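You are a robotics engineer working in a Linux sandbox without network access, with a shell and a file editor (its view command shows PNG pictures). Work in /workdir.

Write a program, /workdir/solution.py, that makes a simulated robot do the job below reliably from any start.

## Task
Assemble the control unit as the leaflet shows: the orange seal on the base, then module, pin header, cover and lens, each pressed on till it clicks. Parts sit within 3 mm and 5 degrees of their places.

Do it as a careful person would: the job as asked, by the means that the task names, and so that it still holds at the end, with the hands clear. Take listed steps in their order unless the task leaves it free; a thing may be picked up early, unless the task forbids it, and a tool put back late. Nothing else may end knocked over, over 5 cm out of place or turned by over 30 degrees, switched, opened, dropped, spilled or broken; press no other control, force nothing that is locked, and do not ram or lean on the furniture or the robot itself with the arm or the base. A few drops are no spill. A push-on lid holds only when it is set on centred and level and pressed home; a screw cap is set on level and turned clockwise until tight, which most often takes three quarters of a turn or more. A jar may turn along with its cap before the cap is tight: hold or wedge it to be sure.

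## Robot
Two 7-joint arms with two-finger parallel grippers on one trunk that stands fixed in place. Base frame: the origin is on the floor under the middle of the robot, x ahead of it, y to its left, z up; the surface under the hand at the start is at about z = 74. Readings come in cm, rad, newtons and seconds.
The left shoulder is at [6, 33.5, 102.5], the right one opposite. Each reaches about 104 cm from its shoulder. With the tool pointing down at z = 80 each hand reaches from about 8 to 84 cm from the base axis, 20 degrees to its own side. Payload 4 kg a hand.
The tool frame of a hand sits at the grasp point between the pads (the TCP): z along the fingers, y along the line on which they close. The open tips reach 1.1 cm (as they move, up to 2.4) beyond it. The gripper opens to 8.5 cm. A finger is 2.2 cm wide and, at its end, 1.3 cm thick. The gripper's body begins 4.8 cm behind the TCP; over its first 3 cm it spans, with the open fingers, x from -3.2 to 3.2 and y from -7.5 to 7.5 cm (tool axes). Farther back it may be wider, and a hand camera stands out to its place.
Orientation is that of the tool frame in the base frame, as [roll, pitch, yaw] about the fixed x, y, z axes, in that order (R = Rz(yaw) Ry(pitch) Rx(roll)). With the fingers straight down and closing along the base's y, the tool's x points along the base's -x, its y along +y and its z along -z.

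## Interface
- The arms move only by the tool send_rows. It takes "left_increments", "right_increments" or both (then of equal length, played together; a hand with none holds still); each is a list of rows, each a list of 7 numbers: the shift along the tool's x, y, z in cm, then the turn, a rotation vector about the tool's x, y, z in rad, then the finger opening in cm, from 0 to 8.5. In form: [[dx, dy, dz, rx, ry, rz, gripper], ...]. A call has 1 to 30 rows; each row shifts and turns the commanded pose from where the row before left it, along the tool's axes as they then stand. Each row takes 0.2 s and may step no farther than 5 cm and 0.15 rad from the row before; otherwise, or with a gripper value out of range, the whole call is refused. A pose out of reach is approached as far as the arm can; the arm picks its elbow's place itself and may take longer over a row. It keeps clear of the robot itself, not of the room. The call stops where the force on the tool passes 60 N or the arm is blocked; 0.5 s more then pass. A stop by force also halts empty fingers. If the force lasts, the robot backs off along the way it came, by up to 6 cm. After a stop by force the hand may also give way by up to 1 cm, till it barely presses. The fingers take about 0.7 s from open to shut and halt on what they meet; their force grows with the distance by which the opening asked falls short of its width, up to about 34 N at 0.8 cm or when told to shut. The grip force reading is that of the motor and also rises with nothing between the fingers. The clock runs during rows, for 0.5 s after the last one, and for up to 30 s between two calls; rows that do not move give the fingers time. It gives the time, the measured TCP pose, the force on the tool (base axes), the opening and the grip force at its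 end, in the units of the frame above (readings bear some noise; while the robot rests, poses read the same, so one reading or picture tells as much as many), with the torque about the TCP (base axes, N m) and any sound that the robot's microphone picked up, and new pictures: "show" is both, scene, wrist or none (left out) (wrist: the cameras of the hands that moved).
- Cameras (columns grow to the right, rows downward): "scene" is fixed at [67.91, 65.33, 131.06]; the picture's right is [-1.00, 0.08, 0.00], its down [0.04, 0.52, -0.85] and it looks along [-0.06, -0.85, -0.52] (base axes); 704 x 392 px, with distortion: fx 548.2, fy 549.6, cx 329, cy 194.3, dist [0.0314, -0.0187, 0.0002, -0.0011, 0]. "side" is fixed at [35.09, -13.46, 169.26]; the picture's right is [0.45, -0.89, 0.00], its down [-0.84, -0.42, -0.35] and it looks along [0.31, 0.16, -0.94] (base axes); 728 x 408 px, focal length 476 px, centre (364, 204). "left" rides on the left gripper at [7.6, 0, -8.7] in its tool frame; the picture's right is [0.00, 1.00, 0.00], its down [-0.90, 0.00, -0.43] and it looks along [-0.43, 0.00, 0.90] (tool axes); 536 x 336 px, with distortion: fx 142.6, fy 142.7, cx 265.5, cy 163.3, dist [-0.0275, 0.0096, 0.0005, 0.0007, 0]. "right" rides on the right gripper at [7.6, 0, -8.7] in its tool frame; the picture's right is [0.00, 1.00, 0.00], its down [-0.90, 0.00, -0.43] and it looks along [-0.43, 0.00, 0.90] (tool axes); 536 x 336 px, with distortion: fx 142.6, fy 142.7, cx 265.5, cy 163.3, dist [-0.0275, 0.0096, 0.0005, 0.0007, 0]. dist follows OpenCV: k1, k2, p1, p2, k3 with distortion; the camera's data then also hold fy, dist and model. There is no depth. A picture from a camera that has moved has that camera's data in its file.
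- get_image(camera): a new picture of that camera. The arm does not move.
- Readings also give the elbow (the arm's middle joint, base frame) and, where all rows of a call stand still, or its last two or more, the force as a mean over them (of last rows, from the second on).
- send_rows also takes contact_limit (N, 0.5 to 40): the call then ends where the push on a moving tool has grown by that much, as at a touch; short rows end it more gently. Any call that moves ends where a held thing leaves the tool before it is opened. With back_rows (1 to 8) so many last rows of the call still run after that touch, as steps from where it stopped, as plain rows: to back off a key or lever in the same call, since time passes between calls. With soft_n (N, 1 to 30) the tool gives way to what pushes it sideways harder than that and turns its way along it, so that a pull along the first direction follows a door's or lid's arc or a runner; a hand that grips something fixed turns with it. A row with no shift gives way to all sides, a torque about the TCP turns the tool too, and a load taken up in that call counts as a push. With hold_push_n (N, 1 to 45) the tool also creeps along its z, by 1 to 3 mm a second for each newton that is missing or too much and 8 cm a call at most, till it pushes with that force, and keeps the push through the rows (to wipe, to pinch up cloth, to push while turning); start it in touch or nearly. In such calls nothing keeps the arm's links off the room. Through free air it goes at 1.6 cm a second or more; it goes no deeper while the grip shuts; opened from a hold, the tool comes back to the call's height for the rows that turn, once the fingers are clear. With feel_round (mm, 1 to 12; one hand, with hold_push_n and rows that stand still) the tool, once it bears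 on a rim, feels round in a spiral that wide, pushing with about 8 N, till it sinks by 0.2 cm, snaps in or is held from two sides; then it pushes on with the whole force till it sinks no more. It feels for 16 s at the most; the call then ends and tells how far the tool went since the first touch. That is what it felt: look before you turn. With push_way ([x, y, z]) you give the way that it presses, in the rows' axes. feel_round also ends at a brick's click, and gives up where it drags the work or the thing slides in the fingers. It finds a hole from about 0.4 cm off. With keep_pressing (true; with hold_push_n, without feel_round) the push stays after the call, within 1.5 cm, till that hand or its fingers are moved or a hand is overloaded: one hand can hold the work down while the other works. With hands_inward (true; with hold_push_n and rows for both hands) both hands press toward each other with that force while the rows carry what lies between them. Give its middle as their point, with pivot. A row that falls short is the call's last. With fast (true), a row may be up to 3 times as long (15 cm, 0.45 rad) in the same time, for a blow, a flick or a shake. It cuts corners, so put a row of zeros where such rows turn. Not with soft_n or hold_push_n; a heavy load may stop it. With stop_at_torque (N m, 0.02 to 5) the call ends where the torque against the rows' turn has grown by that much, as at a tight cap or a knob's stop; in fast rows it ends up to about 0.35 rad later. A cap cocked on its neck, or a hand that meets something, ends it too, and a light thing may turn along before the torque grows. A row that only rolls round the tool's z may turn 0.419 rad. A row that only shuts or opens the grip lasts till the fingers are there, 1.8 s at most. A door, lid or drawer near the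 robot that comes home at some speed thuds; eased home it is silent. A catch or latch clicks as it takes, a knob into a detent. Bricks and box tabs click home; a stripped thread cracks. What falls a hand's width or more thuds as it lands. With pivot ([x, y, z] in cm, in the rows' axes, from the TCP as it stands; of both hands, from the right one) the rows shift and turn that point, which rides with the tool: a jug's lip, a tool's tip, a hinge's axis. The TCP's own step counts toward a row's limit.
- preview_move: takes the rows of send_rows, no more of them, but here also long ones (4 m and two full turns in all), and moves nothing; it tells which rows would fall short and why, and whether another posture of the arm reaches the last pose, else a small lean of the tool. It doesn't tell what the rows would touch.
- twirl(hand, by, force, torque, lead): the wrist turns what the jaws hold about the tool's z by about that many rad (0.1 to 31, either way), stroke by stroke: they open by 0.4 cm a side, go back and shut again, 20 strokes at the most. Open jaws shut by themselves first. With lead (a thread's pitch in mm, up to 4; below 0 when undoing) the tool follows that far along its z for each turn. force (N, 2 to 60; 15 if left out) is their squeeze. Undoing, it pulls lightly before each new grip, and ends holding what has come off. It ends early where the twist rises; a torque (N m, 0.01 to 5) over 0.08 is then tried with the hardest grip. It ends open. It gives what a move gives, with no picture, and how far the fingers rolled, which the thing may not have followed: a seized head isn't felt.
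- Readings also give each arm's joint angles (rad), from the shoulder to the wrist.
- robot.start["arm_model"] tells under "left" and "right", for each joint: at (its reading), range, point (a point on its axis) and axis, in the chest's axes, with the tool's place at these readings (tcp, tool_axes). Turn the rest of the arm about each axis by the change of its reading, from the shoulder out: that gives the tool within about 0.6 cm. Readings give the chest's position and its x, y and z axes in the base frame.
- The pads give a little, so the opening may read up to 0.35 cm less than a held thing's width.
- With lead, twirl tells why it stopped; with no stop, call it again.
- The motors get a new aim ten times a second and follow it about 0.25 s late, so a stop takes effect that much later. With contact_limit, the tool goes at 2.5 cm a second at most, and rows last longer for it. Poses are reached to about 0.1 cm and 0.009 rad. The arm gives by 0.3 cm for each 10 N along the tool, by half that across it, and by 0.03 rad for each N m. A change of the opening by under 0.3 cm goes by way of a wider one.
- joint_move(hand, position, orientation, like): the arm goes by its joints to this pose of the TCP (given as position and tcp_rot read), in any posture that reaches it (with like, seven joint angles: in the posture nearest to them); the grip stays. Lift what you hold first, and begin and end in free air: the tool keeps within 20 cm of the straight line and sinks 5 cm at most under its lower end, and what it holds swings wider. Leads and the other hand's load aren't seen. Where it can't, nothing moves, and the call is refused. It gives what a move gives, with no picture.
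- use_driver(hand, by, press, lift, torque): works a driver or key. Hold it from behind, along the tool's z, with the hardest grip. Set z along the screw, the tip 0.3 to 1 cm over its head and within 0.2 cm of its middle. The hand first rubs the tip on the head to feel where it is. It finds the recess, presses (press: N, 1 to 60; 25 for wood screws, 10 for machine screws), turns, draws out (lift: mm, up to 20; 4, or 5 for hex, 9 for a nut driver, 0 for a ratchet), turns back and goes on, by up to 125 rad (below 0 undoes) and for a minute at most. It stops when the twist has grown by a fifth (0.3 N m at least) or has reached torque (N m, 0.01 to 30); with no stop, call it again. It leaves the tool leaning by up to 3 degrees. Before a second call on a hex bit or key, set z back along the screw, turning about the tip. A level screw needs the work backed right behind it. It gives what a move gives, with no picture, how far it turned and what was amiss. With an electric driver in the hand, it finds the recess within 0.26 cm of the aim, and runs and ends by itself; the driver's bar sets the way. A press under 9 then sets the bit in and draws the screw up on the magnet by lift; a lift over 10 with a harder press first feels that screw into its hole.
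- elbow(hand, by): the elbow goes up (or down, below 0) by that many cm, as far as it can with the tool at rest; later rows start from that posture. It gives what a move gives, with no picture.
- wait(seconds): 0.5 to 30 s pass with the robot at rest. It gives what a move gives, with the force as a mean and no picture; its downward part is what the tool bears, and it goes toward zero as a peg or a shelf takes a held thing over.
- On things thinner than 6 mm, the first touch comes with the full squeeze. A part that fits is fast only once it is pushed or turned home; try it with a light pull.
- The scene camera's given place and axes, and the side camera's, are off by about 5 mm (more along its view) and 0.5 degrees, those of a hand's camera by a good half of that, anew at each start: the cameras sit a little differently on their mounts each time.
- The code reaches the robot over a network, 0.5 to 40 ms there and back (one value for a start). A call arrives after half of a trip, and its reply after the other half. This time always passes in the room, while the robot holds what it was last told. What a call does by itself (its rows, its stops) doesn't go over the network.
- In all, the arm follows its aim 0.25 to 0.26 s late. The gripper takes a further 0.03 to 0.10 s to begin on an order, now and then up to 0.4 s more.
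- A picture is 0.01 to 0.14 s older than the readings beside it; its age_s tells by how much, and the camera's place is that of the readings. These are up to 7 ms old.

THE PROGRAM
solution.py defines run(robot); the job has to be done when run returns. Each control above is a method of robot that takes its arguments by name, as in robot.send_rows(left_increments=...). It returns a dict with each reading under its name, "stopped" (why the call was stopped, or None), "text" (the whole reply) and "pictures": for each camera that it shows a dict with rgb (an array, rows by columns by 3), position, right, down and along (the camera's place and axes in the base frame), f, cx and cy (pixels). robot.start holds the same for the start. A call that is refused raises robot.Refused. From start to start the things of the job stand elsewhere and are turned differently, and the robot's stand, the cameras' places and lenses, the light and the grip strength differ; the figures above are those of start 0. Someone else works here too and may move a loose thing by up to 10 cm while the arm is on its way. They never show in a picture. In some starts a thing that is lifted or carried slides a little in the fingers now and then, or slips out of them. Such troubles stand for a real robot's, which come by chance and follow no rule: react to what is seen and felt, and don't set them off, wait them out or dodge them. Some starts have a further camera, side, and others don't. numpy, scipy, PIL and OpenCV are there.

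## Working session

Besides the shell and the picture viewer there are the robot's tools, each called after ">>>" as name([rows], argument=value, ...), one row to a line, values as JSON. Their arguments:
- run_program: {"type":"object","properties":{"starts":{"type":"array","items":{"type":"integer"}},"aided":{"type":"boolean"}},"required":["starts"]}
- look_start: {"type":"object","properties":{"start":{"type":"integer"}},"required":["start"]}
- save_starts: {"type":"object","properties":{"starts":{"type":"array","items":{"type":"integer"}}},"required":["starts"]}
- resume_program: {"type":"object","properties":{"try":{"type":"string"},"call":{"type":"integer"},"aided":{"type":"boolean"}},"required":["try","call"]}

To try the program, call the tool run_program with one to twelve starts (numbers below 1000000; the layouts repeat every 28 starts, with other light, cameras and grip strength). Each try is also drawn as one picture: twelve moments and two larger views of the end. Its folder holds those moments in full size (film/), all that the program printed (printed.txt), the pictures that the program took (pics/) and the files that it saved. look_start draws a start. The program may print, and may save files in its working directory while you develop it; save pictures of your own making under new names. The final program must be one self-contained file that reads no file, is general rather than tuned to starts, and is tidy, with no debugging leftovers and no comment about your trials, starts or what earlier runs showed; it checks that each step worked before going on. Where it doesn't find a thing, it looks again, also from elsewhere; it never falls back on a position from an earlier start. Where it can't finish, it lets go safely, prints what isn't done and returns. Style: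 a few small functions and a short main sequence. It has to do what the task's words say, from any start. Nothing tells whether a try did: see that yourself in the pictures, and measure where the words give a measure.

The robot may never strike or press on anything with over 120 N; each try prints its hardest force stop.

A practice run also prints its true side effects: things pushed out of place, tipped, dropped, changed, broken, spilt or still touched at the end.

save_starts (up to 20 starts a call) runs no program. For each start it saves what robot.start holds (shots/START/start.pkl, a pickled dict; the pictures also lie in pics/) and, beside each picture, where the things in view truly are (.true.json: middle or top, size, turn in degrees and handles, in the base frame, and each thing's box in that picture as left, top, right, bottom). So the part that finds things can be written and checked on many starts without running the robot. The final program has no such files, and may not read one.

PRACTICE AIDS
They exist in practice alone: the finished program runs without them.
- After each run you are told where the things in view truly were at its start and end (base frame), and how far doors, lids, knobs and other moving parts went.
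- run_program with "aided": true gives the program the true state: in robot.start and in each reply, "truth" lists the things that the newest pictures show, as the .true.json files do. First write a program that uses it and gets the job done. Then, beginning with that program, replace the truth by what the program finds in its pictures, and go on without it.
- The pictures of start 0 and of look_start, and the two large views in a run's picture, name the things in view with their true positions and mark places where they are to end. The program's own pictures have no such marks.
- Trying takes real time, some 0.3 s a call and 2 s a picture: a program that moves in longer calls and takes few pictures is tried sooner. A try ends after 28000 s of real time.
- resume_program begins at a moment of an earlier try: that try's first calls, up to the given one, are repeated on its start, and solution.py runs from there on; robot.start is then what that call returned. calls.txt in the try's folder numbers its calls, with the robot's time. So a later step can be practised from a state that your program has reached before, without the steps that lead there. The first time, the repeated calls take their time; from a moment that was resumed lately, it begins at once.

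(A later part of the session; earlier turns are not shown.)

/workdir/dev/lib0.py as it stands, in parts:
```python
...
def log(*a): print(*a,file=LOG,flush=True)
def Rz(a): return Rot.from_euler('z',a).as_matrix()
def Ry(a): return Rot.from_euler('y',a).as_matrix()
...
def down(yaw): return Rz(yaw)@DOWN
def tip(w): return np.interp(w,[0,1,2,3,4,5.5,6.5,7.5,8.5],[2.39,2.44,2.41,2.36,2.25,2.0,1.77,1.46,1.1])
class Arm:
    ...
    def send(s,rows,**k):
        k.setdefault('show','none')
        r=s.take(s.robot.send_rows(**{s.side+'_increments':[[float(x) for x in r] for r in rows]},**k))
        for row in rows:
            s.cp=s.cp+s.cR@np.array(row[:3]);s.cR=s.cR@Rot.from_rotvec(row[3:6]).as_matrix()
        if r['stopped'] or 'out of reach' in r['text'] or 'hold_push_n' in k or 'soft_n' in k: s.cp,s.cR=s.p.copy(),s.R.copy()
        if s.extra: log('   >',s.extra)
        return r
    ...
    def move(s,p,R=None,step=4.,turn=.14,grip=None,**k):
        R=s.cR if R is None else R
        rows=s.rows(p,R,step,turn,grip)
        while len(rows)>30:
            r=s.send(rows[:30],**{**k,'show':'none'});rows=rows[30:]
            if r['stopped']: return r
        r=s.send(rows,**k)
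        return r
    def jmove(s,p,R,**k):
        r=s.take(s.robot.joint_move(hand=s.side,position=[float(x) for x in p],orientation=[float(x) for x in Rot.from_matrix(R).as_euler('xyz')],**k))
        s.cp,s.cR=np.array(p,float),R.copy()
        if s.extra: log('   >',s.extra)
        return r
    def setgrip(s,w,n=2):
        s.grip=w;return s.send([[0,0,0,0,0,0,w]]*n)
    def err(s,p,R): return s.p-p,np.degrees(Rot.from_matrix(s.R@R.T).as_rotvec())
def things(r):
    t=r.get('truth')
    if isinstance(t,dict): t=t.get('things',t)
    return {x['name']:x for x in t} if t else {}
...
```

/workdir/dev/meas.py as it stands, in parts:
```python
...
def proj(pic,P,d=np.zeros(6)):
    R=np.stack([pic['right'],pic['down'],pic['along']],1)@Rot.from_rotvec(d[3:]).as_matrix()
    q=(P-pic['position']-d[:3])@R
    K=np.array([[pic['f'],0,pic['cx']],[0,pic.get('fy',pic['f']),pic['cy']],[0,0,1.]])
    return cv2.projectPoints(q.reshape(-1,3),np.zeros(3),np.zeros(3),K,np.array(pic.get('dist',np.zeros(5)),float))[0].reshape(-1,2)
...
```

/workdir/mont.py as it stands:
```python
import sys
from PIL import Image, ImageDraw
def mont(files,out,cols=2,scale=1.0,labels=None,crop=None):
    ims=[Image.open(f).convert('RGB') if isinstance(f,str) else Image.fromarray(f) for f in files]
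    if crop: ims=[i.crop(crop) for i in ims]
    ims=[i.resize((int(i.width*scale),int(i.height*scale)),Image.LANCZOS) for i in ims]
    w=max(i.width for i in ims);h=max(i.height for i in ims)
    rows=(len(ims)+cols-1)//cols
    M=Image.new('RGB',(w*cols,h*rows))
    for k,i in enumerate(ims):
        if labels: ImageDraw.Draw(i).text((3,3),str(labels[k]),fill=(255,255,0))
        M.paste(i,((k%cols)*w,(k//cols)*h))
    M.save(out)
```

```bash
cd /workdir; D=$(ls -d runs/* | tail -1); cat $D/log.txt | sed -e "s/'size': \[[^]]*\], //g" -e "s/'name': //g" -e 's/\(\.[0-9]\{3\}\)[0-9]*/\1/g' | cut -c1-250
```

```text
   > ['left hand out of reach, approached as far as the arm can: row 6 (row 6: joint 6, 7 at its end (1 is at the shoulder); short by 1.8 cm and 0.07 rad)']
   > ['left hand out of reach, approached as far as the arm can: row 1 (row 1: joint 6, 7 at its end (1 is at the shoulder); short by 3.6 cm and 0.122 rad)']
   > ['left hand out of reach, approached as far as the arm can: row 1 (row 1: joint 6, 7 at its end (1 is at the shoulder); short by 1.8 cm and 0.052 rad)']
   > ['left hand out of reach, approached as far as the arm can: row 2 (row 2: joint 6, 7 at its end (1 is at the shoulder); short by 0.6 cm and 0.017 rad)']
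   > ['left hand out of reach, approached as far as the arm can: row 1 (row 1: joint 6, 7 at its end (1 is at the shoulder); short by 0.4 cm and 0.017 rad)']
   > ['left hand out of reach, approached as far as the arm can: row 1 (row 1: joint 6, 7 at its end (1 is at the shoulder); short by 0.4 cm and 0.017 rad)']
frame seal grip 5.03 0.0 (array([-17.5  ,  22.64 ,  15.519]), array([-0.186, -0.494, 58.899])) [0.1 0.1 0. ]
   > ['left hand out of reach, approached as far as the arm can: row 1 (row 1: joint 6, 7 at its end (1 is at the shoulder); short by 1.7 cm and 0.07 rad)']
over {'frame seal', 'centre': [69.1, 2.8, 74.2], 'yaw': -127.0, 'tilt': 0, 'foot_top_z': [74.0, 74.4]} [54.54  8.32 78.12] [54.6    8.3   76.437]
   1.500 [-0.07   0.     1.433] [ 0.  -0.1 -0.4]
   1.200 [-0.05  -0.02   1.103] [-0.5  0.3  0. ]
   0.900 [-0.04  -0.02   0.773] [-0.6 -1.1  0.2]
   0.600 [-0.01  -0.03   0.463] [-0.1  0.1 -0.8]
   0.500 [-0.04  -0.03   0.443] [-0.6 -0.4  0.1]
   0.400 [-0.05  -0.03   0.253] [-1.1  0.1 -0.9]
   0.300 [-0.05  -0.03   0.253] [ 0.2 -1.3  0. ]
   0.200 [-0.07  -0.02   0.173] [-0.2 -0.7  0.7]
   0.100 [-0.07  -0.02   0.153] [-1.3  0.7  2.5]
   7.105e-14 [-0.07  -0.05   0.133] [-1.2  0.4  5. ]
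   -0.099 [-0.05  -0.09   0.123] [-1.9  1.1  5.9]
   -0.199 [-0.05  -0.09   0.123] [-3.1  0.2  7.5]
   -0.299 [-0.05  -0.1    0.113] [-3.2 -0.2  9.4]
   -0.399 [-0.05  -0.11   0.103] [-3.2  0.5 10.8]
   -0.499 [-0.06  -0.12   0.093] [-3.9  0.5 13.2]
   -0.599 [-0.06  -0.13   0.083] [-4.4  1.8 14.6]
   -0.699 [-0.06  -0.14   0.063] [-5.5  1.5 16.5]
   -0.799 [-0.07  -0.16   0.063] [-6.3  0.8 18.2]
   -0.899 [-0.07  -0.16   0.063] [-5.3  1.5 18.8]
   -0.999 [-0.07  -0.17   0.053] [-6.8  2.  19.9]
   -1.099 [-0.07  -0.18   0.033] [-6.5  2.1 21.8]
   -1.199 [-0.06  -0.19   0.023] [-5.7  1.7 23. ]
pressed {'frame seal', 'centre': [69.1, 2.8, 74.2], 'yaw': -127.0, 'tilt': 0, 'foot_top_z': [74.0, 74.4]} {'housing base', 'centre': [54.6, 8.3, 74.7], 'yaw': -11.0, 'tilt': 0, 'foot_top_z': [74.0, 75.5]}
   > ['stopped in row 1 (left hand): the held thing left the tool; the commanded pose is now the measured one']
after {'frame seal', 'centre': [69.1, 2.8, 74.2], 'yaw': -127.0, 'tilt': 0, 'foot_top_z': [74.0, 74.4]} {'housing base', 'centre': [54.6, 8.3, 74.7], 'yaw': -11.0, 'tilt': 0, 'foot_top_z': [74.0, 75.5]}
   > ['left hand out of reach, approached as far as the arm can: row 7 (row 7: joint 6, 7 at its end (1 is at the shoulder); short by 2.0 cm and 0.14 rad)']
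   > ['left hand out of reach, approached as far as the arm can: row 1 (row 1: joint 6, 7 at its end (1 is at the shoulder); short by 1.9 cm and 0.122 rad)']
   > ['left hand out of reach, approached as far as the arm can: row 1 (row 1: joint 6, 7 at its end (1 is at the shoulder); short by 1.7 cm and 0.105 rad)']
   > ['left hand out of reach, approached as far as the arm can: row 6 (row 6: joint 6, 7 at its end (1 is at the shoulder); short by 0.3 cm and 0.017 rad)']
   > ['left hand out of reach, approached as far as the arm can: row 1 (row 1: joint 6, 7 at its end (1 is at the shoulder); short by 0.4 cm and 0.017 rad)']
driver module grip 2.4 0.1 (array([-5.821, 11.099, 13.361]), array([ 7.513, -2.947, 56.945])) [-0.2 -0.6 -0.4]
   > ['left hand out of reach, approached as far as the arm can: row 1 (row 1: joint 6, 7 at its end (1 is at the shoulder); short by 1.7 cm and 0.122 rad)']
over {'driver module', 'centre': [49.3, 18.9, 74.8], 'yaw': -135.0, 'tilt': 8, 'foot_top_z': [73.6, 76.1]} [53.39  8.54 79.65] [53.432  8.527 77.888]
   1.500 [0.018 0.033 1.492] [-0.2 -0.9 -1.3]
   1.200 [0.038 0.013 1.172] [-0.5 -0.5 -0.2]
   0.900 [-0.002  0.013  0.852] [ 0.7 -0.8 -1.1]
   0.600 [0.068 0.003 0.632] [ 0.4 -0.5 -0.5]
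   0.500 [ 0.038 -0.007  0.512] [ 0.  -0.9 -1.6]
   0.400 [0.038 0.003 0.422] [ 1.1 -0.1 -0.6]
   0.300 [0.048 0.013 0.342] [ 0.3  0.3 -0.9]
   0.200 [0.048 0.013 0.232] [ 0.8 -1.4 -0.3]
   0.100 [0.028 0.003 0.022] [ 0.   0.4 -0.9]
   7.105e-14 [ 0.048  0.013 -0.058] [ 0.2 -0.2 -1. ]
   -0.099 [ 0.048  0.013 -0.058] [-0.1 -0.8 -1.2]
   -0.199 [ 0.058  0.003 -0.158] [ 1.1 -0.8 -0.6]
   -0.299 [ 0.058 -0.007 -0.248] [-0.8 -0.3 -0.6]
   -0.399 [ 0.038 -0.007 -0.348] [ 0.5 -1.2 -0.7]
   -0.499 [ 0.068  0.003 -0.448] [ 0.5 -0.6 -0.3]
   -0.599 [-0.032  0.023 -0.568] [-0.1  0.4 -0.1]
   -0.699 [-0.012  0.043 -0.698] [ 0.  -0.8 -1.3]
   -0.799 [-0.002  0.033 -0.798] [ 0.   0.1 -0.4]
   -0.899 [-0.012  0.043 -0.888] [ 0.1 -0.4 -0.9]
   -0.999 [-0.022  0.023 -1.008] [ 0.6 -1.2  0.4]
   -1.099 [-0.002  0.033 -1.108] [ 0.5 -1.  -0.5]
   -1.199 [-0.012  0.043 -1.208] [ 0.  -1.1 -0.9]
pressed {'driver module', 'centre': [49.3, 18.9, 74.8], 'yaw': -135.0, 'tilt': 8, 'foot_top_z': [73.6, 76.1]} {'housing base', 'centre': [50.1, 2.0, 74.7], 'yaw': -15.0, 'tilt': 0, 'foot_top_z': [74.0, 75.5]}
after {'driver module', 'centre': [49.3, 18.9, 74.8], 'yaw': -135.0, 'tilt': 8, 'foot_top_z': [73.6, 76.1]} {'housing base', 'centre': [50.1, 2.0, 74.7], 'yaw': -15.0, 'tilt': 0, 'foot_top_z': [74.0, 75.5]}
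pin header grip 1.41 17.2 (array([ 0.16 ,  0.02 , -0.158]), array([-0.014, -0.146,  0.231])) [ 0.8  0.3 -0.3]
over {'pin header', 'centre': [52.8, 1.1, 78.6], 'yaw': 165.0, 'tilt': 2, 'foot_top_z': [76.9, 80.4]} [52.86  1.22 81.15] [52.708  1.301 79.478]
   1.500 [ 0.152 -0.081  1.362] [ 0.9 -0.8  0.9]
   1.200 [ 0.162 -0.081  1.052] [ 1.4 -0.1  0.5]
   0.900 [ 0.182 -0.081  0.732] [ 0.3 -0.4 -0.6]
   0.600 [ 0.212 -0.051  0.432] [-0.8  0.2 -0.2]
   0.500 [ 0.192 -0.041  0.332] [-1.1 -0.8 -1.4]
   0.400 [ 0.132 -0.021  0.222] [0.5 0.6 0.2]
   0.300 [ 0.122 -0.011  0.122] [-0.6  0.4 -0.6]
   0.200 [ 0.102 -0.001  0.012] [ 0.2  1.4 -0.9]
   0.100 [ 0.122 -0.001 -0.058] [ 0.2 -0.1  1.2]
   > ['heard: snap']
   7.105e-14 [ 0.052  0.029 -0.178] [-0.7  0.8  2.2]
   -0.099 [ 0.052  0.029 -0.178] [-1.9  0.3  4.9]
   -0.199 [ 0.052  0.029 -0.178] [-2.2  0.4  5.8]
   -0.299 [ 0.052  0.029 -0.188] [-1.7  1.2  6.7]
   -0.399 [ 0.062  0.029 -0.188] [-2.1  0.5  8.6]
   -0.499 [ 0.062  0.029 -0.188] [-2.3 -0.4 10.3]
   -0.599 [ 0.062  0.029 -0.188] [-4.2 -1.4 11.1]
   -0.699 [ 0.062  0.029 -0.188] [-3.6 -1.6 13.5]
   -0.799 [ 0.062  0.029 -0.188] [-2.5 -2.4 14.7]
   -0.899 [ 0.072  0.029 -0.188] [-5.5 -1.6 16.7]
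   -0.999 [ 0.072  0.029 -0.198] [-4.9 -2.4 17.8]
   -1.099 [ 0.102  0.069 -0.238] [-5.1 -2.7 18.8]
   -1.199 [ 0.092  0.089 -0.318] [-5.9 -2.8 17.8]
pressed {'pin header', 'centre': [52.8, 1.2, 76.8], 'yaw': 165.0, 'tilt': 0, 'foot_top_z': [75.1, 78.6]} {'housing base', 'centre': [50.2, 1.9, 74.7], 'yaw': -16.0, 'tilt': 0, 'foot_top_z': [74.0, 75.5]}
after {'pin header', 'centre': [52.8, 1.2, 76.8], 'yaw': 165.0, 'tilt': 0, 'foot_top_z': [75.1, 78.6]} {'housing base', 'centre': [50.2, 1.9, 74.7], 'yaw': -16.0, 'tilt': 0, 'foot_top_z': [74.0, 75.5]}
housing cover grip 5.5 16.2 (array([ 0.15, -0.12, -0.21]), array([-0.371, -0.135, -0.101])) [ 0.8 -0.4  0.3]
over {'housing cover', 'centre': [50.2, 1.9, 78.1], 'yaw': -16.0, 'tilt': 0, 'foot_top_z': [76.6, 79.6]} [50.38  1.85 79.67] [50.2    1.9   78.156]
   1.500 [0.21  0.02  1.274] [0.1 0.6 0.7]
   1.200 [ 0.22  -0.02   0.934] [0.  1.  0.6]
   0.900 [ 0.21  -0.05   0.654] [ 1.   0.3 -0.2]
   0.600 [ 0.22  -0.03   0.344] [0.9 0.3 0.6]
   0.500 [ 0.22  -0.02   0.254] [0.7 0.  1.2]
   0.400 [ 0.21  -0.01   0.134] [-0.3 -0.6  1.1]
   0.300 [ 0.16  -0.04   0.034] [ 1.  -0.5  0.6]
   0.200 [ 0.21  -0.01  -0.026] [ 0.1 -1.2  0.8]
   0.100 [ 0.21  -0.01  -0.046] [0.3 0.1 1.8]
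   > ['heard: snap']
   5.684e-14 [ 0.15  -0.03  -0.136] [ 0.  -0.2  3.1]
   -0.099 [ 0.15  -0.03  -0.136] [ 0.2 -0.6  4.6]
   -0.199 [ 0.15  -0.03  -0.136] [-0.2 -1.   6.8]
   -0.299 [ 0.15  -0.03  -0.136] [-1.2 -1.   8.2]
   -0.399 [ 0.15  -0.03  -0.146] [-1.4 -3.  10. ]
   -0.499 [ 0.15  -0.03  -0.146] [-3.5 -1.8 12.3]
   -0.599 [ 0.16  -0.03  -0.146] [-4.1 -1.8 13.4]
   -0.699 [ 0.16  -0.03  -0.166] [-5.4 -2.5 14.6]
   -0.799 [ 0.2   -0.04  -0.266] [-2.8 -3.5 14.5]
   -0.899 [ 0.21  -0.04  -0.316] [-2.8 -2.4 15.6]
   -0.999 [ 0.21  -0.04  -0.356] [-2.5 -2.7 15.4]
   -1.099 [ 0.24  -0.03  -0.506] [-3.3 -3.3 16. ]
   -1.199 [ 0.26  -0.03  -0.546] [-3.  -3.8 16.5]
pressed {'housing cover', 'centre': [50.2, 1.9, 76.4], 'yaw': -16.0, 'tilt': 0, 'foot_top_z': [74.9, 77.9]} {'housing base', 'centre': [50.2, 1.9, 74.7], 'yaw': -16.0, 'tilt': 0, 'foot_top_z': [74.0, 75.5]}
after {'housing cover', 'centre': [50.2, 1.9, 76.4], 'yaw': -16.0, 'tilt': 0, 'foot_top_z': [74.9, 77.9]} {'housing base', 'centre': [50.2, 1.9, 74.7], 'yaw': -16.0, 'tilt': 0, 'foot_top_z': [74.0, 75.5]}
signal lens grip 1.27 14.7 (array([ 0.22, -0.11, -0.19]), array([-0.146,  0.015,  0.081])) [ 0.5 -0.4  0.1]
over {'signal lens', 'centre': [49.4, 3.4, 79.8], 'yaw': 88.0, 'tilt': 1, 'foot_top_z': [79.0, 80.7]} [49.54  3.19 81.9 ] [49.368  3.196 80.38 ]
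   1.500 [0.212 0.014 1.26 ] [ 0.4 -0.9  0. ]
   1.200 [ 0.172 -0.076  0.94 ] [ 0.1 -0.8 -0.4]
   0.900 [ 0.182 -0.096  0.68 ] [ 0.7 -1.   0.4]
   0.600 [ 0.212 -0.066  0.37 ] [ 0.9 -1.3  0. ]
   0.500 [ 0.182 -0.066  0.26 ] [ 0.9 -1.4 -0.2]
   0.400 [ 0.212 -0.046  0.16 ] [ 0.6 -1.2  0.4]
   0.300 [ 0.212 -0.036  0.14 ] [-0.3 -1.2  1.6]
   0.200 [ 0.232 -0.006  0.12 ] [ 0.9 -1.1  3.7]
   0.100 [ 0.232 -0.006  0.12 ] [0.1 0.2 3.9]
   5.684e-14 [0.252 0.024 0.11 ] [ 1.1 -0.7  6.7]
   -0.099 [0.262 0.024 0.11 ] [-0.1 -0.2  6.8]
   -0.199 [0.262 0.054 0.1  ] [-0.8 -0.5  7.6]
   -0.299 [0.362 0.064 0.1  ] [-0.4 -1.5  9.6]
   -0.399 [0.342 0.064 0.09 ] [ 0.1 -0.9 11.7]
   -0.499 [0.322 0.084 0.03 ] [ 1.2 -0.2 11.1]
   -0.599 [ 0.322  0.074 -0.04 ] [-0.7 -1.4 13. ]
   -0.699 [ 0.322  0.074 -0.05 ] [-0.4 -1.9 13.6]
   -0.799 [ 0.322  0.074 -0.05 ] [-0.5 -2.6 16. ]
   -0.899 [ 0.332  0.084 -0.05 ] [-1.2 -2.2 17.5]
   -0.999 [ 0.332  0.084 -0.05 ] [-1.2 -3.  19.3]
   -1.099 [ 0.332  0.084 -0.06 ] [-1.6 -2.3 20.6]
   -1.199 [ 0.332  0.084 -0.06 ] [-1.6 -4.4 21.8]
pressed {'signal lens', 'centre': [49.6, 3.5, 78.4], 'yaw': 88.0, 'tilt': 1, 'foot_top_z': [77.5, 79.2]} {'housing base', 'centre': [50.2, 1.9, 74.7], 'yaw': -16.0, 'tilt': 0, 'foot_top_z': [74.0, 75.5]}
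after {'signal lens', 'centre': [49.6, 3.4, 78.5], 'yaw': 88.0, 'tilt': 0, 'foot_top_z': [77.6, 79.3]} {'housing base', 'centre': [50.2, 1.9, 74.7], 'yaw': -16.0, 'tilt': 0, 'foot_top_z': [74.0, 75.5]}
```

```bash
cd /workdir && python3 - <<'E'
s=open('dev/lib0.py').read()
s=s.replace("    def jmove(","""    def settle(s,p,R,tol=0.05,n=5):
        for i in range(n):
            e=np.array(p)-s.p;rv=Rot.from_matrix(R@s.R.T).as_rotvec()
            if np.abs(e).max()<tol and np.abs(rv).max()<0.005: break
            s.move(s.cp+0.8*e,Rot.from_rotvec(0.8*rv).as_matrix()@s.cR)
    def jmove(""")
open('dev/lib0.py','w').write(s)
E
cat > dev/e4.py <<'E'
def run(robot):
    R_=Arm(robot,'right');L_=Arm(robot,'left')
    L_.move([40,42,98],down(0.5));R_.move([40,-42,98],down(-0.5))
    def truth(H):
        T=things(robot.get_image(camera='scene'));T.update(things(robot.get_image(camera=H.side)));return T
    f=lambda t:(t['centre'],t['yaw'],t['tilt'],t['foot_top_z'])
    for name,H,w,ax,tz,pre,sx,sz,sym in [('frame seal',L_,5.8,0,0.06,7,0,0.456,2),('driver module',L_,3.2,0,0.5,5,-1.19,1.05,1),('pin header',R_,1.4,1,2.0,3.5,2.7,1.05,2),('housing cover',R_,5.5,0,1.3,7.2,0,0.856,1),('signal lens',R_,1.34,0,0.75,3,-1.54,3.2,0)]:
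        sg=1 if H is L_ else -1
        T=truth(H);c=np.array(T[name]['centre']);th=np.radians(T[name]['yaw']);b=np.array(T['housing base']['centre']);tb=np.radians(T['housing base']['yaw'])
        if sym==0: th=tb
        best=None
        for k in range(-6,6):
            for j in range(-6,6):
                a=th+ax*np.pi/2+k*np.pi;e=a+tb-th+j*2*np.pi/max(sym,1)
                cost=max(abs(a-sg*1.7),abs(e-sg*1.7))
                if best is None or cost<best[0]: best=(cost,a,e)
        _,a,e=best
        R=down(a);Re=down(e)
        if name=='driver module':
            tilt=Rz(th)@Ry(np.radians(-T[name]['tilt']))@Rz(-th);R=tilt@R
            p=c+tilt@np.array([0,0,-0.9+tz+tip(w)])
        else: p=np.array([c[0],c[1],74+tz+tip(w)])
        def swing(p,a0,a1):
            n=int(abs(a1-a0)/1.5)+1;p0=H.cp.copy()
            for i in range(1,n+1): H.move(p0+(np.array(p)-p0)*i/n,down(a0+(a1-a0)*i/n))
        H.grip=pre;swing([*p[:2],83],sg*.5,a);H.move(p+[0,0,1.5],R,step=2);H.settle(p+[0,0,1.5],R);H.move(H.cp-[0,0,1.5],step=.5);H.settle(p,R)
        H.setgrip(w-1.0,5);log(name,'grip',H.opening,H.r[H.side+'_gripper_force'],H.err(p,R),H.f)
        H.move([*p[:2],83.5],R,step=2)
        g=b+Rz(tb)@[sx,0,0];g[2]=74+sz+tz+tip(w)
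        swing([*g[:2],83.5],a,e)
        H.move(g+[0,0,3],Re,step=1)
        T=truth(H);log('over',f(T[name]),f(T['housing base']),H.p,g)
        b=np.array(T['housing base']['centre']);tb2=np.radians(T['housing base']['yaw']);Re=Rz(tb2-tb)@Re
        g[:2]=(b+Rz(tb2)@[sx,0,0])[:2]
        H.move(g+[0,0,1.8],Re,step=1);H.settle(g+[0,0,1.8],Re)
        H.send([[0,0,0,0,0,0,H.grip]]*3);f0=H.f.copy()
        for i in range(22):
            H.move(H.cp-[0,0,0.3 if i<4 else 0.1]);s=list(H.extra)
            H.send([[0,0,0,0,0,0,H.grip]]*2)
            if i>6: log('  ',H.p-g,H.f-f0)
            if H.f[2]-f0[2]>10: break
        T=truth(H);log('pressed',f(T[name]),f(T['housing base']))
        H.move(H.cp+[0,0,0.5]);H.setgrip(w+0.8,4);H.move(H.p+[0,0,7],step=2)
        T=truth(H);log('after',f(T[name]),f(T['housing base']))
        swing([40,42*sg,98],e,sg*.5)
E
cat dev/lib0.py dev/e4.py > solution.py
```

```text
(no output)
```

>>> run_program(starts=[7], aided=true)

```text
start 7: the program ran to its end; ended at 284 s after 302 calls; force stops 0; side effects: none; picture: runs/009_start7/film.png
truly, at the start (base frame, cm): housing base middle [54.6, 8.3, 74.7], turned -11.0 degrees; frame seal middle [69.1, 2.8, 74.2], turned -127.0 degrees; driver module middle [49.3, 18.9, 74.8], turned -135.0 degrees; pin header middle [61.4, -6.9, 75.8], turned 123.0 degrees; housing cover middle [51.4, -18.8, 75.5], turned 37.0 degrees; signal lens middle [59.6, -1.1, 74.8], turned 87.0 degrees; seal rest middle [56.5, 18.0, 74.5], turned -90.0 degrees; lens stand middle [69.5, -19.0, 74.6], turned -90.0 degrees; header stand middle [68.5, 19.0, 74.6], turned -90.0 degrees; control unit leaflet middle [88.9, 6.2, 87.3], turned -87.0 degrees
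truly, at the end (base frame, cm): housing base middle [54.6, 8.2, 74.7], turned -11.0 degrees; frame seal middle [54.6, 8.3, 74.7], turned -11.0 degrees; driver module middle [53.4, 8.4, 76.0], turned -11.0 degrees; pin header middle [57.2, 7.7, 76.8], turned 169.0 degrees; housing cover middle [54.6, 8.2, 76.4], turned -11.0 degrees; signal lens middle [53.1, 8.5, 78.2], turned 92.0 degrees; seal rest middle [56.5, 18.0, 74.5], turned -90.0 degrees; header stand middle [68.5, 19.0, 74.6], turned -90.0 degrees; lens stand middle [69.5, -19.0, 74.6], turned -90.0 degrees
```

```bash
cd /workdir; D=$(ls -d runs/* | tail -1); cat $D/log.txt | cut -c1-200
```

```text
frame seal grip 5.77 17.5 (array([ 0.   , -0.04 ,  0.089]), array([ 0.341, -0.214,  0.147])) [-0.8  0.4 -0.4]
over ([54.6, 8.3, 77.7], -11.0, 1, [77.5, 78.0]) ([54.6, 8.3, 74.7], -11.0, 0, [74.0, 75.5]) [54.61  8.3  79.55] [54.6    8.3   76.447]
   [0.06  0.01  0.333] [ 0.1 -0.5  0.8]
   [0.06  0.01  0.213] [-0.2 -0.4  1.1]
   [0.05  0.    0.123] [-0.5 -0.9  1.1]
   [0.06  0.    0.103] [0.4 0.2 3.8]
   [ 0.06  -0.01   0.083] [-0.8  0.4  3.9]
   [0.06  0.    0.073] [-0.1 -0.5  6.1]
   [ 0.07  -0.02   0.063] [-2.1  0.5  8.6]
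   [ 0.08  -0.02   0.063] [-2.3  0.9 10.6]
pressed ([54.6, 8.3, 74.7], -11.0, 0, [74.5, 74.9]) ([54.6, 8.3, 74.7], -11.0, 0, [74.0, 75.5])
after ([54.6, 8.3, 74.7], -11.0, 0, [74.5, 74.9]) ([54.6, 8.3, 74.7], -11.0, 0, [74.0, 75.5])
driver module grip 3.2 19.2 (array([0.059, 0.039, 0.011]), array([-0.362,  0.074,  0.04 ])) [-0.3  0.   0.6]
over ([53.5, 8.5, 79.1], -11.0, 0, [78.1, 80.0]) ([54.6, 8.3, 74.7], -11.0, 0, [74.0, 75.5]) [53.44  8.52 81.01] [53.432  8.527 77.888]
   [-0.042 -0.017  0.162] [-0.1 -1.  -0.3]
   [-0.042 -0.017  0.142] [ 0.  -1.1  3.2]
   > ['heard: snap']
   [-0.052 -0.047  0.052] [ 0.1 -1.2  3.5]
   [-0.052 -0.047  0.052] [-0.9 -0.2  3.7]
   [-0.052 -0.047  0.052] [-1.3  0.4  7.1]
   [-0.052 -0.047  0.052] [-0.8  0.7  9.2]
   [-0.042 -0.047  0.052] [-2.7  0.1 10.3]
pressed ([53.4, 8.5, 76.0], -11.0, 0, [75.1, 76.9]) ([54.6, 8.2, 74.7], -11.0, 0, [74.0, 75.5])
after ([53.5, 8.5, 76.0], -11.0, 0, [75.1, 76.9]) ([54.6, 8.2, 74.7], -11.0, 0, [74.0, 75.5])
pin header grip 1.4 19.1 (array([0.05 , 0.   , 0.082]), array([ 0.295, -0.287,  0.003])) [-0.5  0.1  1.7]
over ([57.3, 7.6, 79.6], 169.0, 0, [77.8, 81.4]) ([54.6, 8.2, 74.7], -11.0, 0, [74.0, 75.5]) [57.28  7.65 82.34] [57.25   7.685 79.478]
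   [-0.    -0.015  0.212] [ 1.3  0.8 -0.4]
   [ 0.02  -0.005  0.182] [1.4 1.  2.3]
   > ['heard: snap']
   [ 0.02  -0.005  0.102] [1.  0.1 2. ]
   [ 0.02  -0.005  0.102] [0.3 0.5 2.6]
   [ 0.02  -0.005  0.102] [-0.5 -1.1  4.5]
   [ 0.02  -0.005  0.102] [-0.9 -0.9  6.4]
   [ 0.03  -0.005  0.102] [-1.8 -0.7  8.2]
   [ 0.03  -0.005  0.102] [-1.5 -1.7  9.1]
   [ 0.03  -0.005  0.102] [-0.7 -0.9  9.8]
   [ 0.03  -0.005  0.102] [-1.6 -0.9 11.5]
pressed ([57.3, 7.7, 76.8], 169.0, 0, [75.1, 78.6]) ([54.6, 8.2, 74.7], -11.0, 0, [74.0, 75.5])
after ([57.3, 7.7, 76.8], 169.0, 0, [75.1, 78.6]) ([54.6, 8.2, 74.7], -11.0, 0, [74.0, 75.5])
housing cover grip 5.51 19.0 (array([ 0.03, -0.01, -0.03]), array([0.233, 0.033, 0.128])) [-0.4 -0.2  1.2]
over ([54.6, 8.1, 79.2], -12.0, 1, [77.7, 80.8]) ([54.6, 8.2, 74.7], -11.0, 0, [74.0, 75.5]) [54.72  8.12 80.98] [54.6    8.2   78.156]
   [ 0.03  -0.05   0.234] [ 1.1  0.4 -0.8]
   [-0.02  -0.02   0.164] [2.4 0.  2.5]
   > ['heard: snap']
   [ 0.06  -0.01   0.054] [ 1.9 -1.2  2.5]
   [ 0.06  -0.01   0.044] [ 2.1 -1.5  3.2]
   [ 0.06  -0.01   0.044] [ 1.6 -1.5  5.2]
   [ 0.06  -0.01   0.044] [ 1.3 -0.7  6.7]
   [ 0.06  -0.01   0.044] [ 0.1 -2.6  7.3]
   [ 0.06  -0.01   0.044] [-0.3 -3.3 10.3]
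pressed ([54.6, 8.2, 76.4], -11.0, 0, [74.9, 77.9]) ([54.6, 8.2, 74.7], -11.0, 0, [74.0, 75.5])
after ([54.6, 8.2, 76.4], -11.0, 0, [74.9, 77.9]) ([54.6, 8.2, 74.7], -11.0, 0, [74.0, 75.5])
signal lens grip 1.29 19.4 (array([ 0.  , -0.03,  0.03]), array([-0.202,  0.039, -0.092])) [-0.5 -0.1 -0.2]
over ([53.2, 8.5, 81.0], 92.0, 2, [80.1, 81.9]) ([54.6, 8.2, 74.7], -11.0, 0, [74.0, 75.5]) [53.24  8.43 83.35] [53.088  8.494 80.38 ]
   [ 0.012 -0.004  0.26 ] [0.1 0.6 2.1]
   > ['heard: snap']
   [ 0.042 -0.024  0.19 ] [ 0.4 -0.9  0.1]
   [ 0.042 -0.014  0.19 ] [-0.1 -2.1  2.1]
   [ 0.042 -0.014  0.19 ] [-0.4 -1.5  4.7]
   [ 0.042 -0.014  0.18 ] [-1.  -1.6  7. ]
   [ 0.042 -0.014  0.18 ] [-1.5 -2.5  7. ]
   [ 0.052 -0.004  0.18 ] [-1.7 -3.2  9. ]
   [ 0.052 -0.004  0.18 ] [-3.  -3.  10.3]
pressed ([53.1, 8.5, 78.2], 92.0, 1, [77.4, 79.1]) ([54.6, 8.2, 74.7], -11.0, 0, [74.0, 75.5])
after ([53.1, 8.5, 78.2], 92.0, 0, [77.4, 79.1]) ([54.6, 8.2, 74.7], -11.0, 0, [74.0, 75.5])
```

View /workdir/runs/009_start7/film.png

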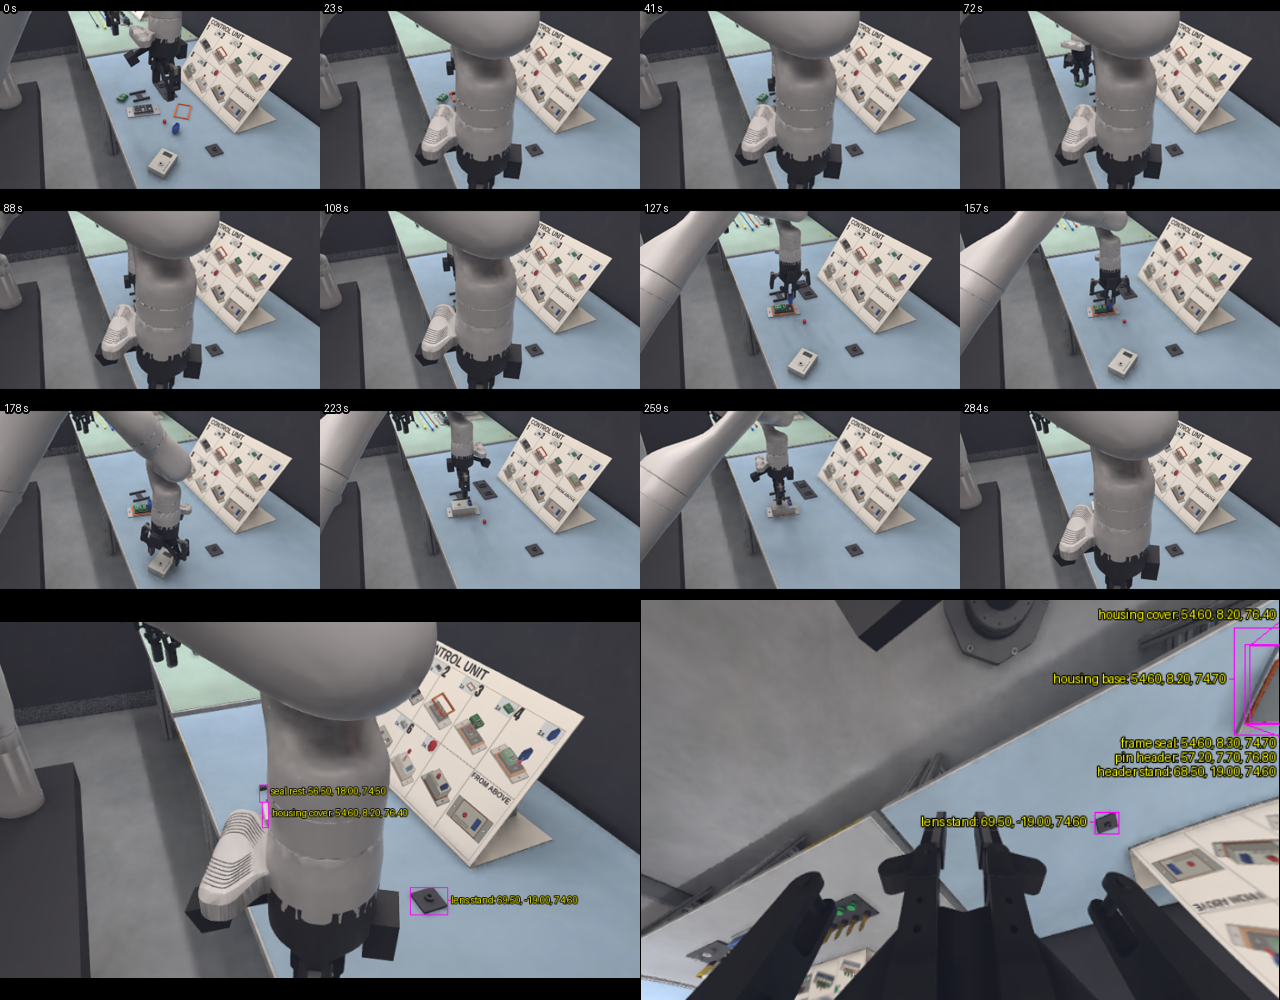

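```bash
cd /workdir; cat > /tmp/m2.py <<'E'
import sys;sys.path.insert(0,'/workdir/dev');sys.path.insert(0,'/workdir')
from meas import *
import json,glob
from mont import *
def truth(s):
    th={}
    for f in glob.glob(f'shots/{s}/pics/*.true.json'):
        for t in json.load(open(f))['things']: th[t['name']]=t
    return th
st=pickle.load(open('shots/7/start.pkl','rb'));pic=st['pictures']['side']
t=truth(7)['control unit leaflet']
for (X,Y),z in [((187,708),100.5),((346,698),100.5),((206,809),74.2),((344,796),74.2)]:
    u,v=X/.85,(Y-692)/.85
    d=pic['along']+pic['right']*(u-pic['cx'])/pic['f']+pic['down']*(v-pic['cy'])/pic['f']
    P=pic['position']+d*(z-pic['position'][2])/d[2]
    print(Rot.from_euler('z',-t['yaw'],degrees=True).apply(P-t['centre']))
ims=[];lab=[]
for s,n in [(1,'frame seal'),(2,'frame seal'),(5,'frame seal'),(8,'frame seal'),(19,'frame seal'),(22,'frame seal'),(27,'frame seal'),(2,'driver module'),(4,'driver module'),(12,'driver module'),(15,'driver module'),(19,'driver module'),(24,'driver module'),(24,'pin header'),(13,'pin header'),(23,'pin header'),(26,'pin header'),(16,'pin header')]:
    st=pickle.load(open(f'shots/{s}/start.pkl','rb'));c=np.array(truth(s)[n]['centre'])
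    pic=st['pictures']['scene' if s not in(8,) else 'side']
    u,v=proj(pic,c[None])[0];r=11*pic['f']/np.linalg.norm(c-pic['position'])
    im=Image.fromarray(pic['rgb']).crop((int(u-r),int(v-r),int(u+r),int(v+r))).resize((310,310),Image.LANCZOS);ims.append(np.array(im));lab.append((s,n))
mont(ims,'/tmp/a.png',6,1,lab)
E
python3 /tmp/m2.py
```

```text
[-21.231   5.547  13.2  ]
[20.241  4.495 13.2  ]
[-21.844  -9.34  -13.1  ]
[ 19.633  -9.215 -13.1  ]
```

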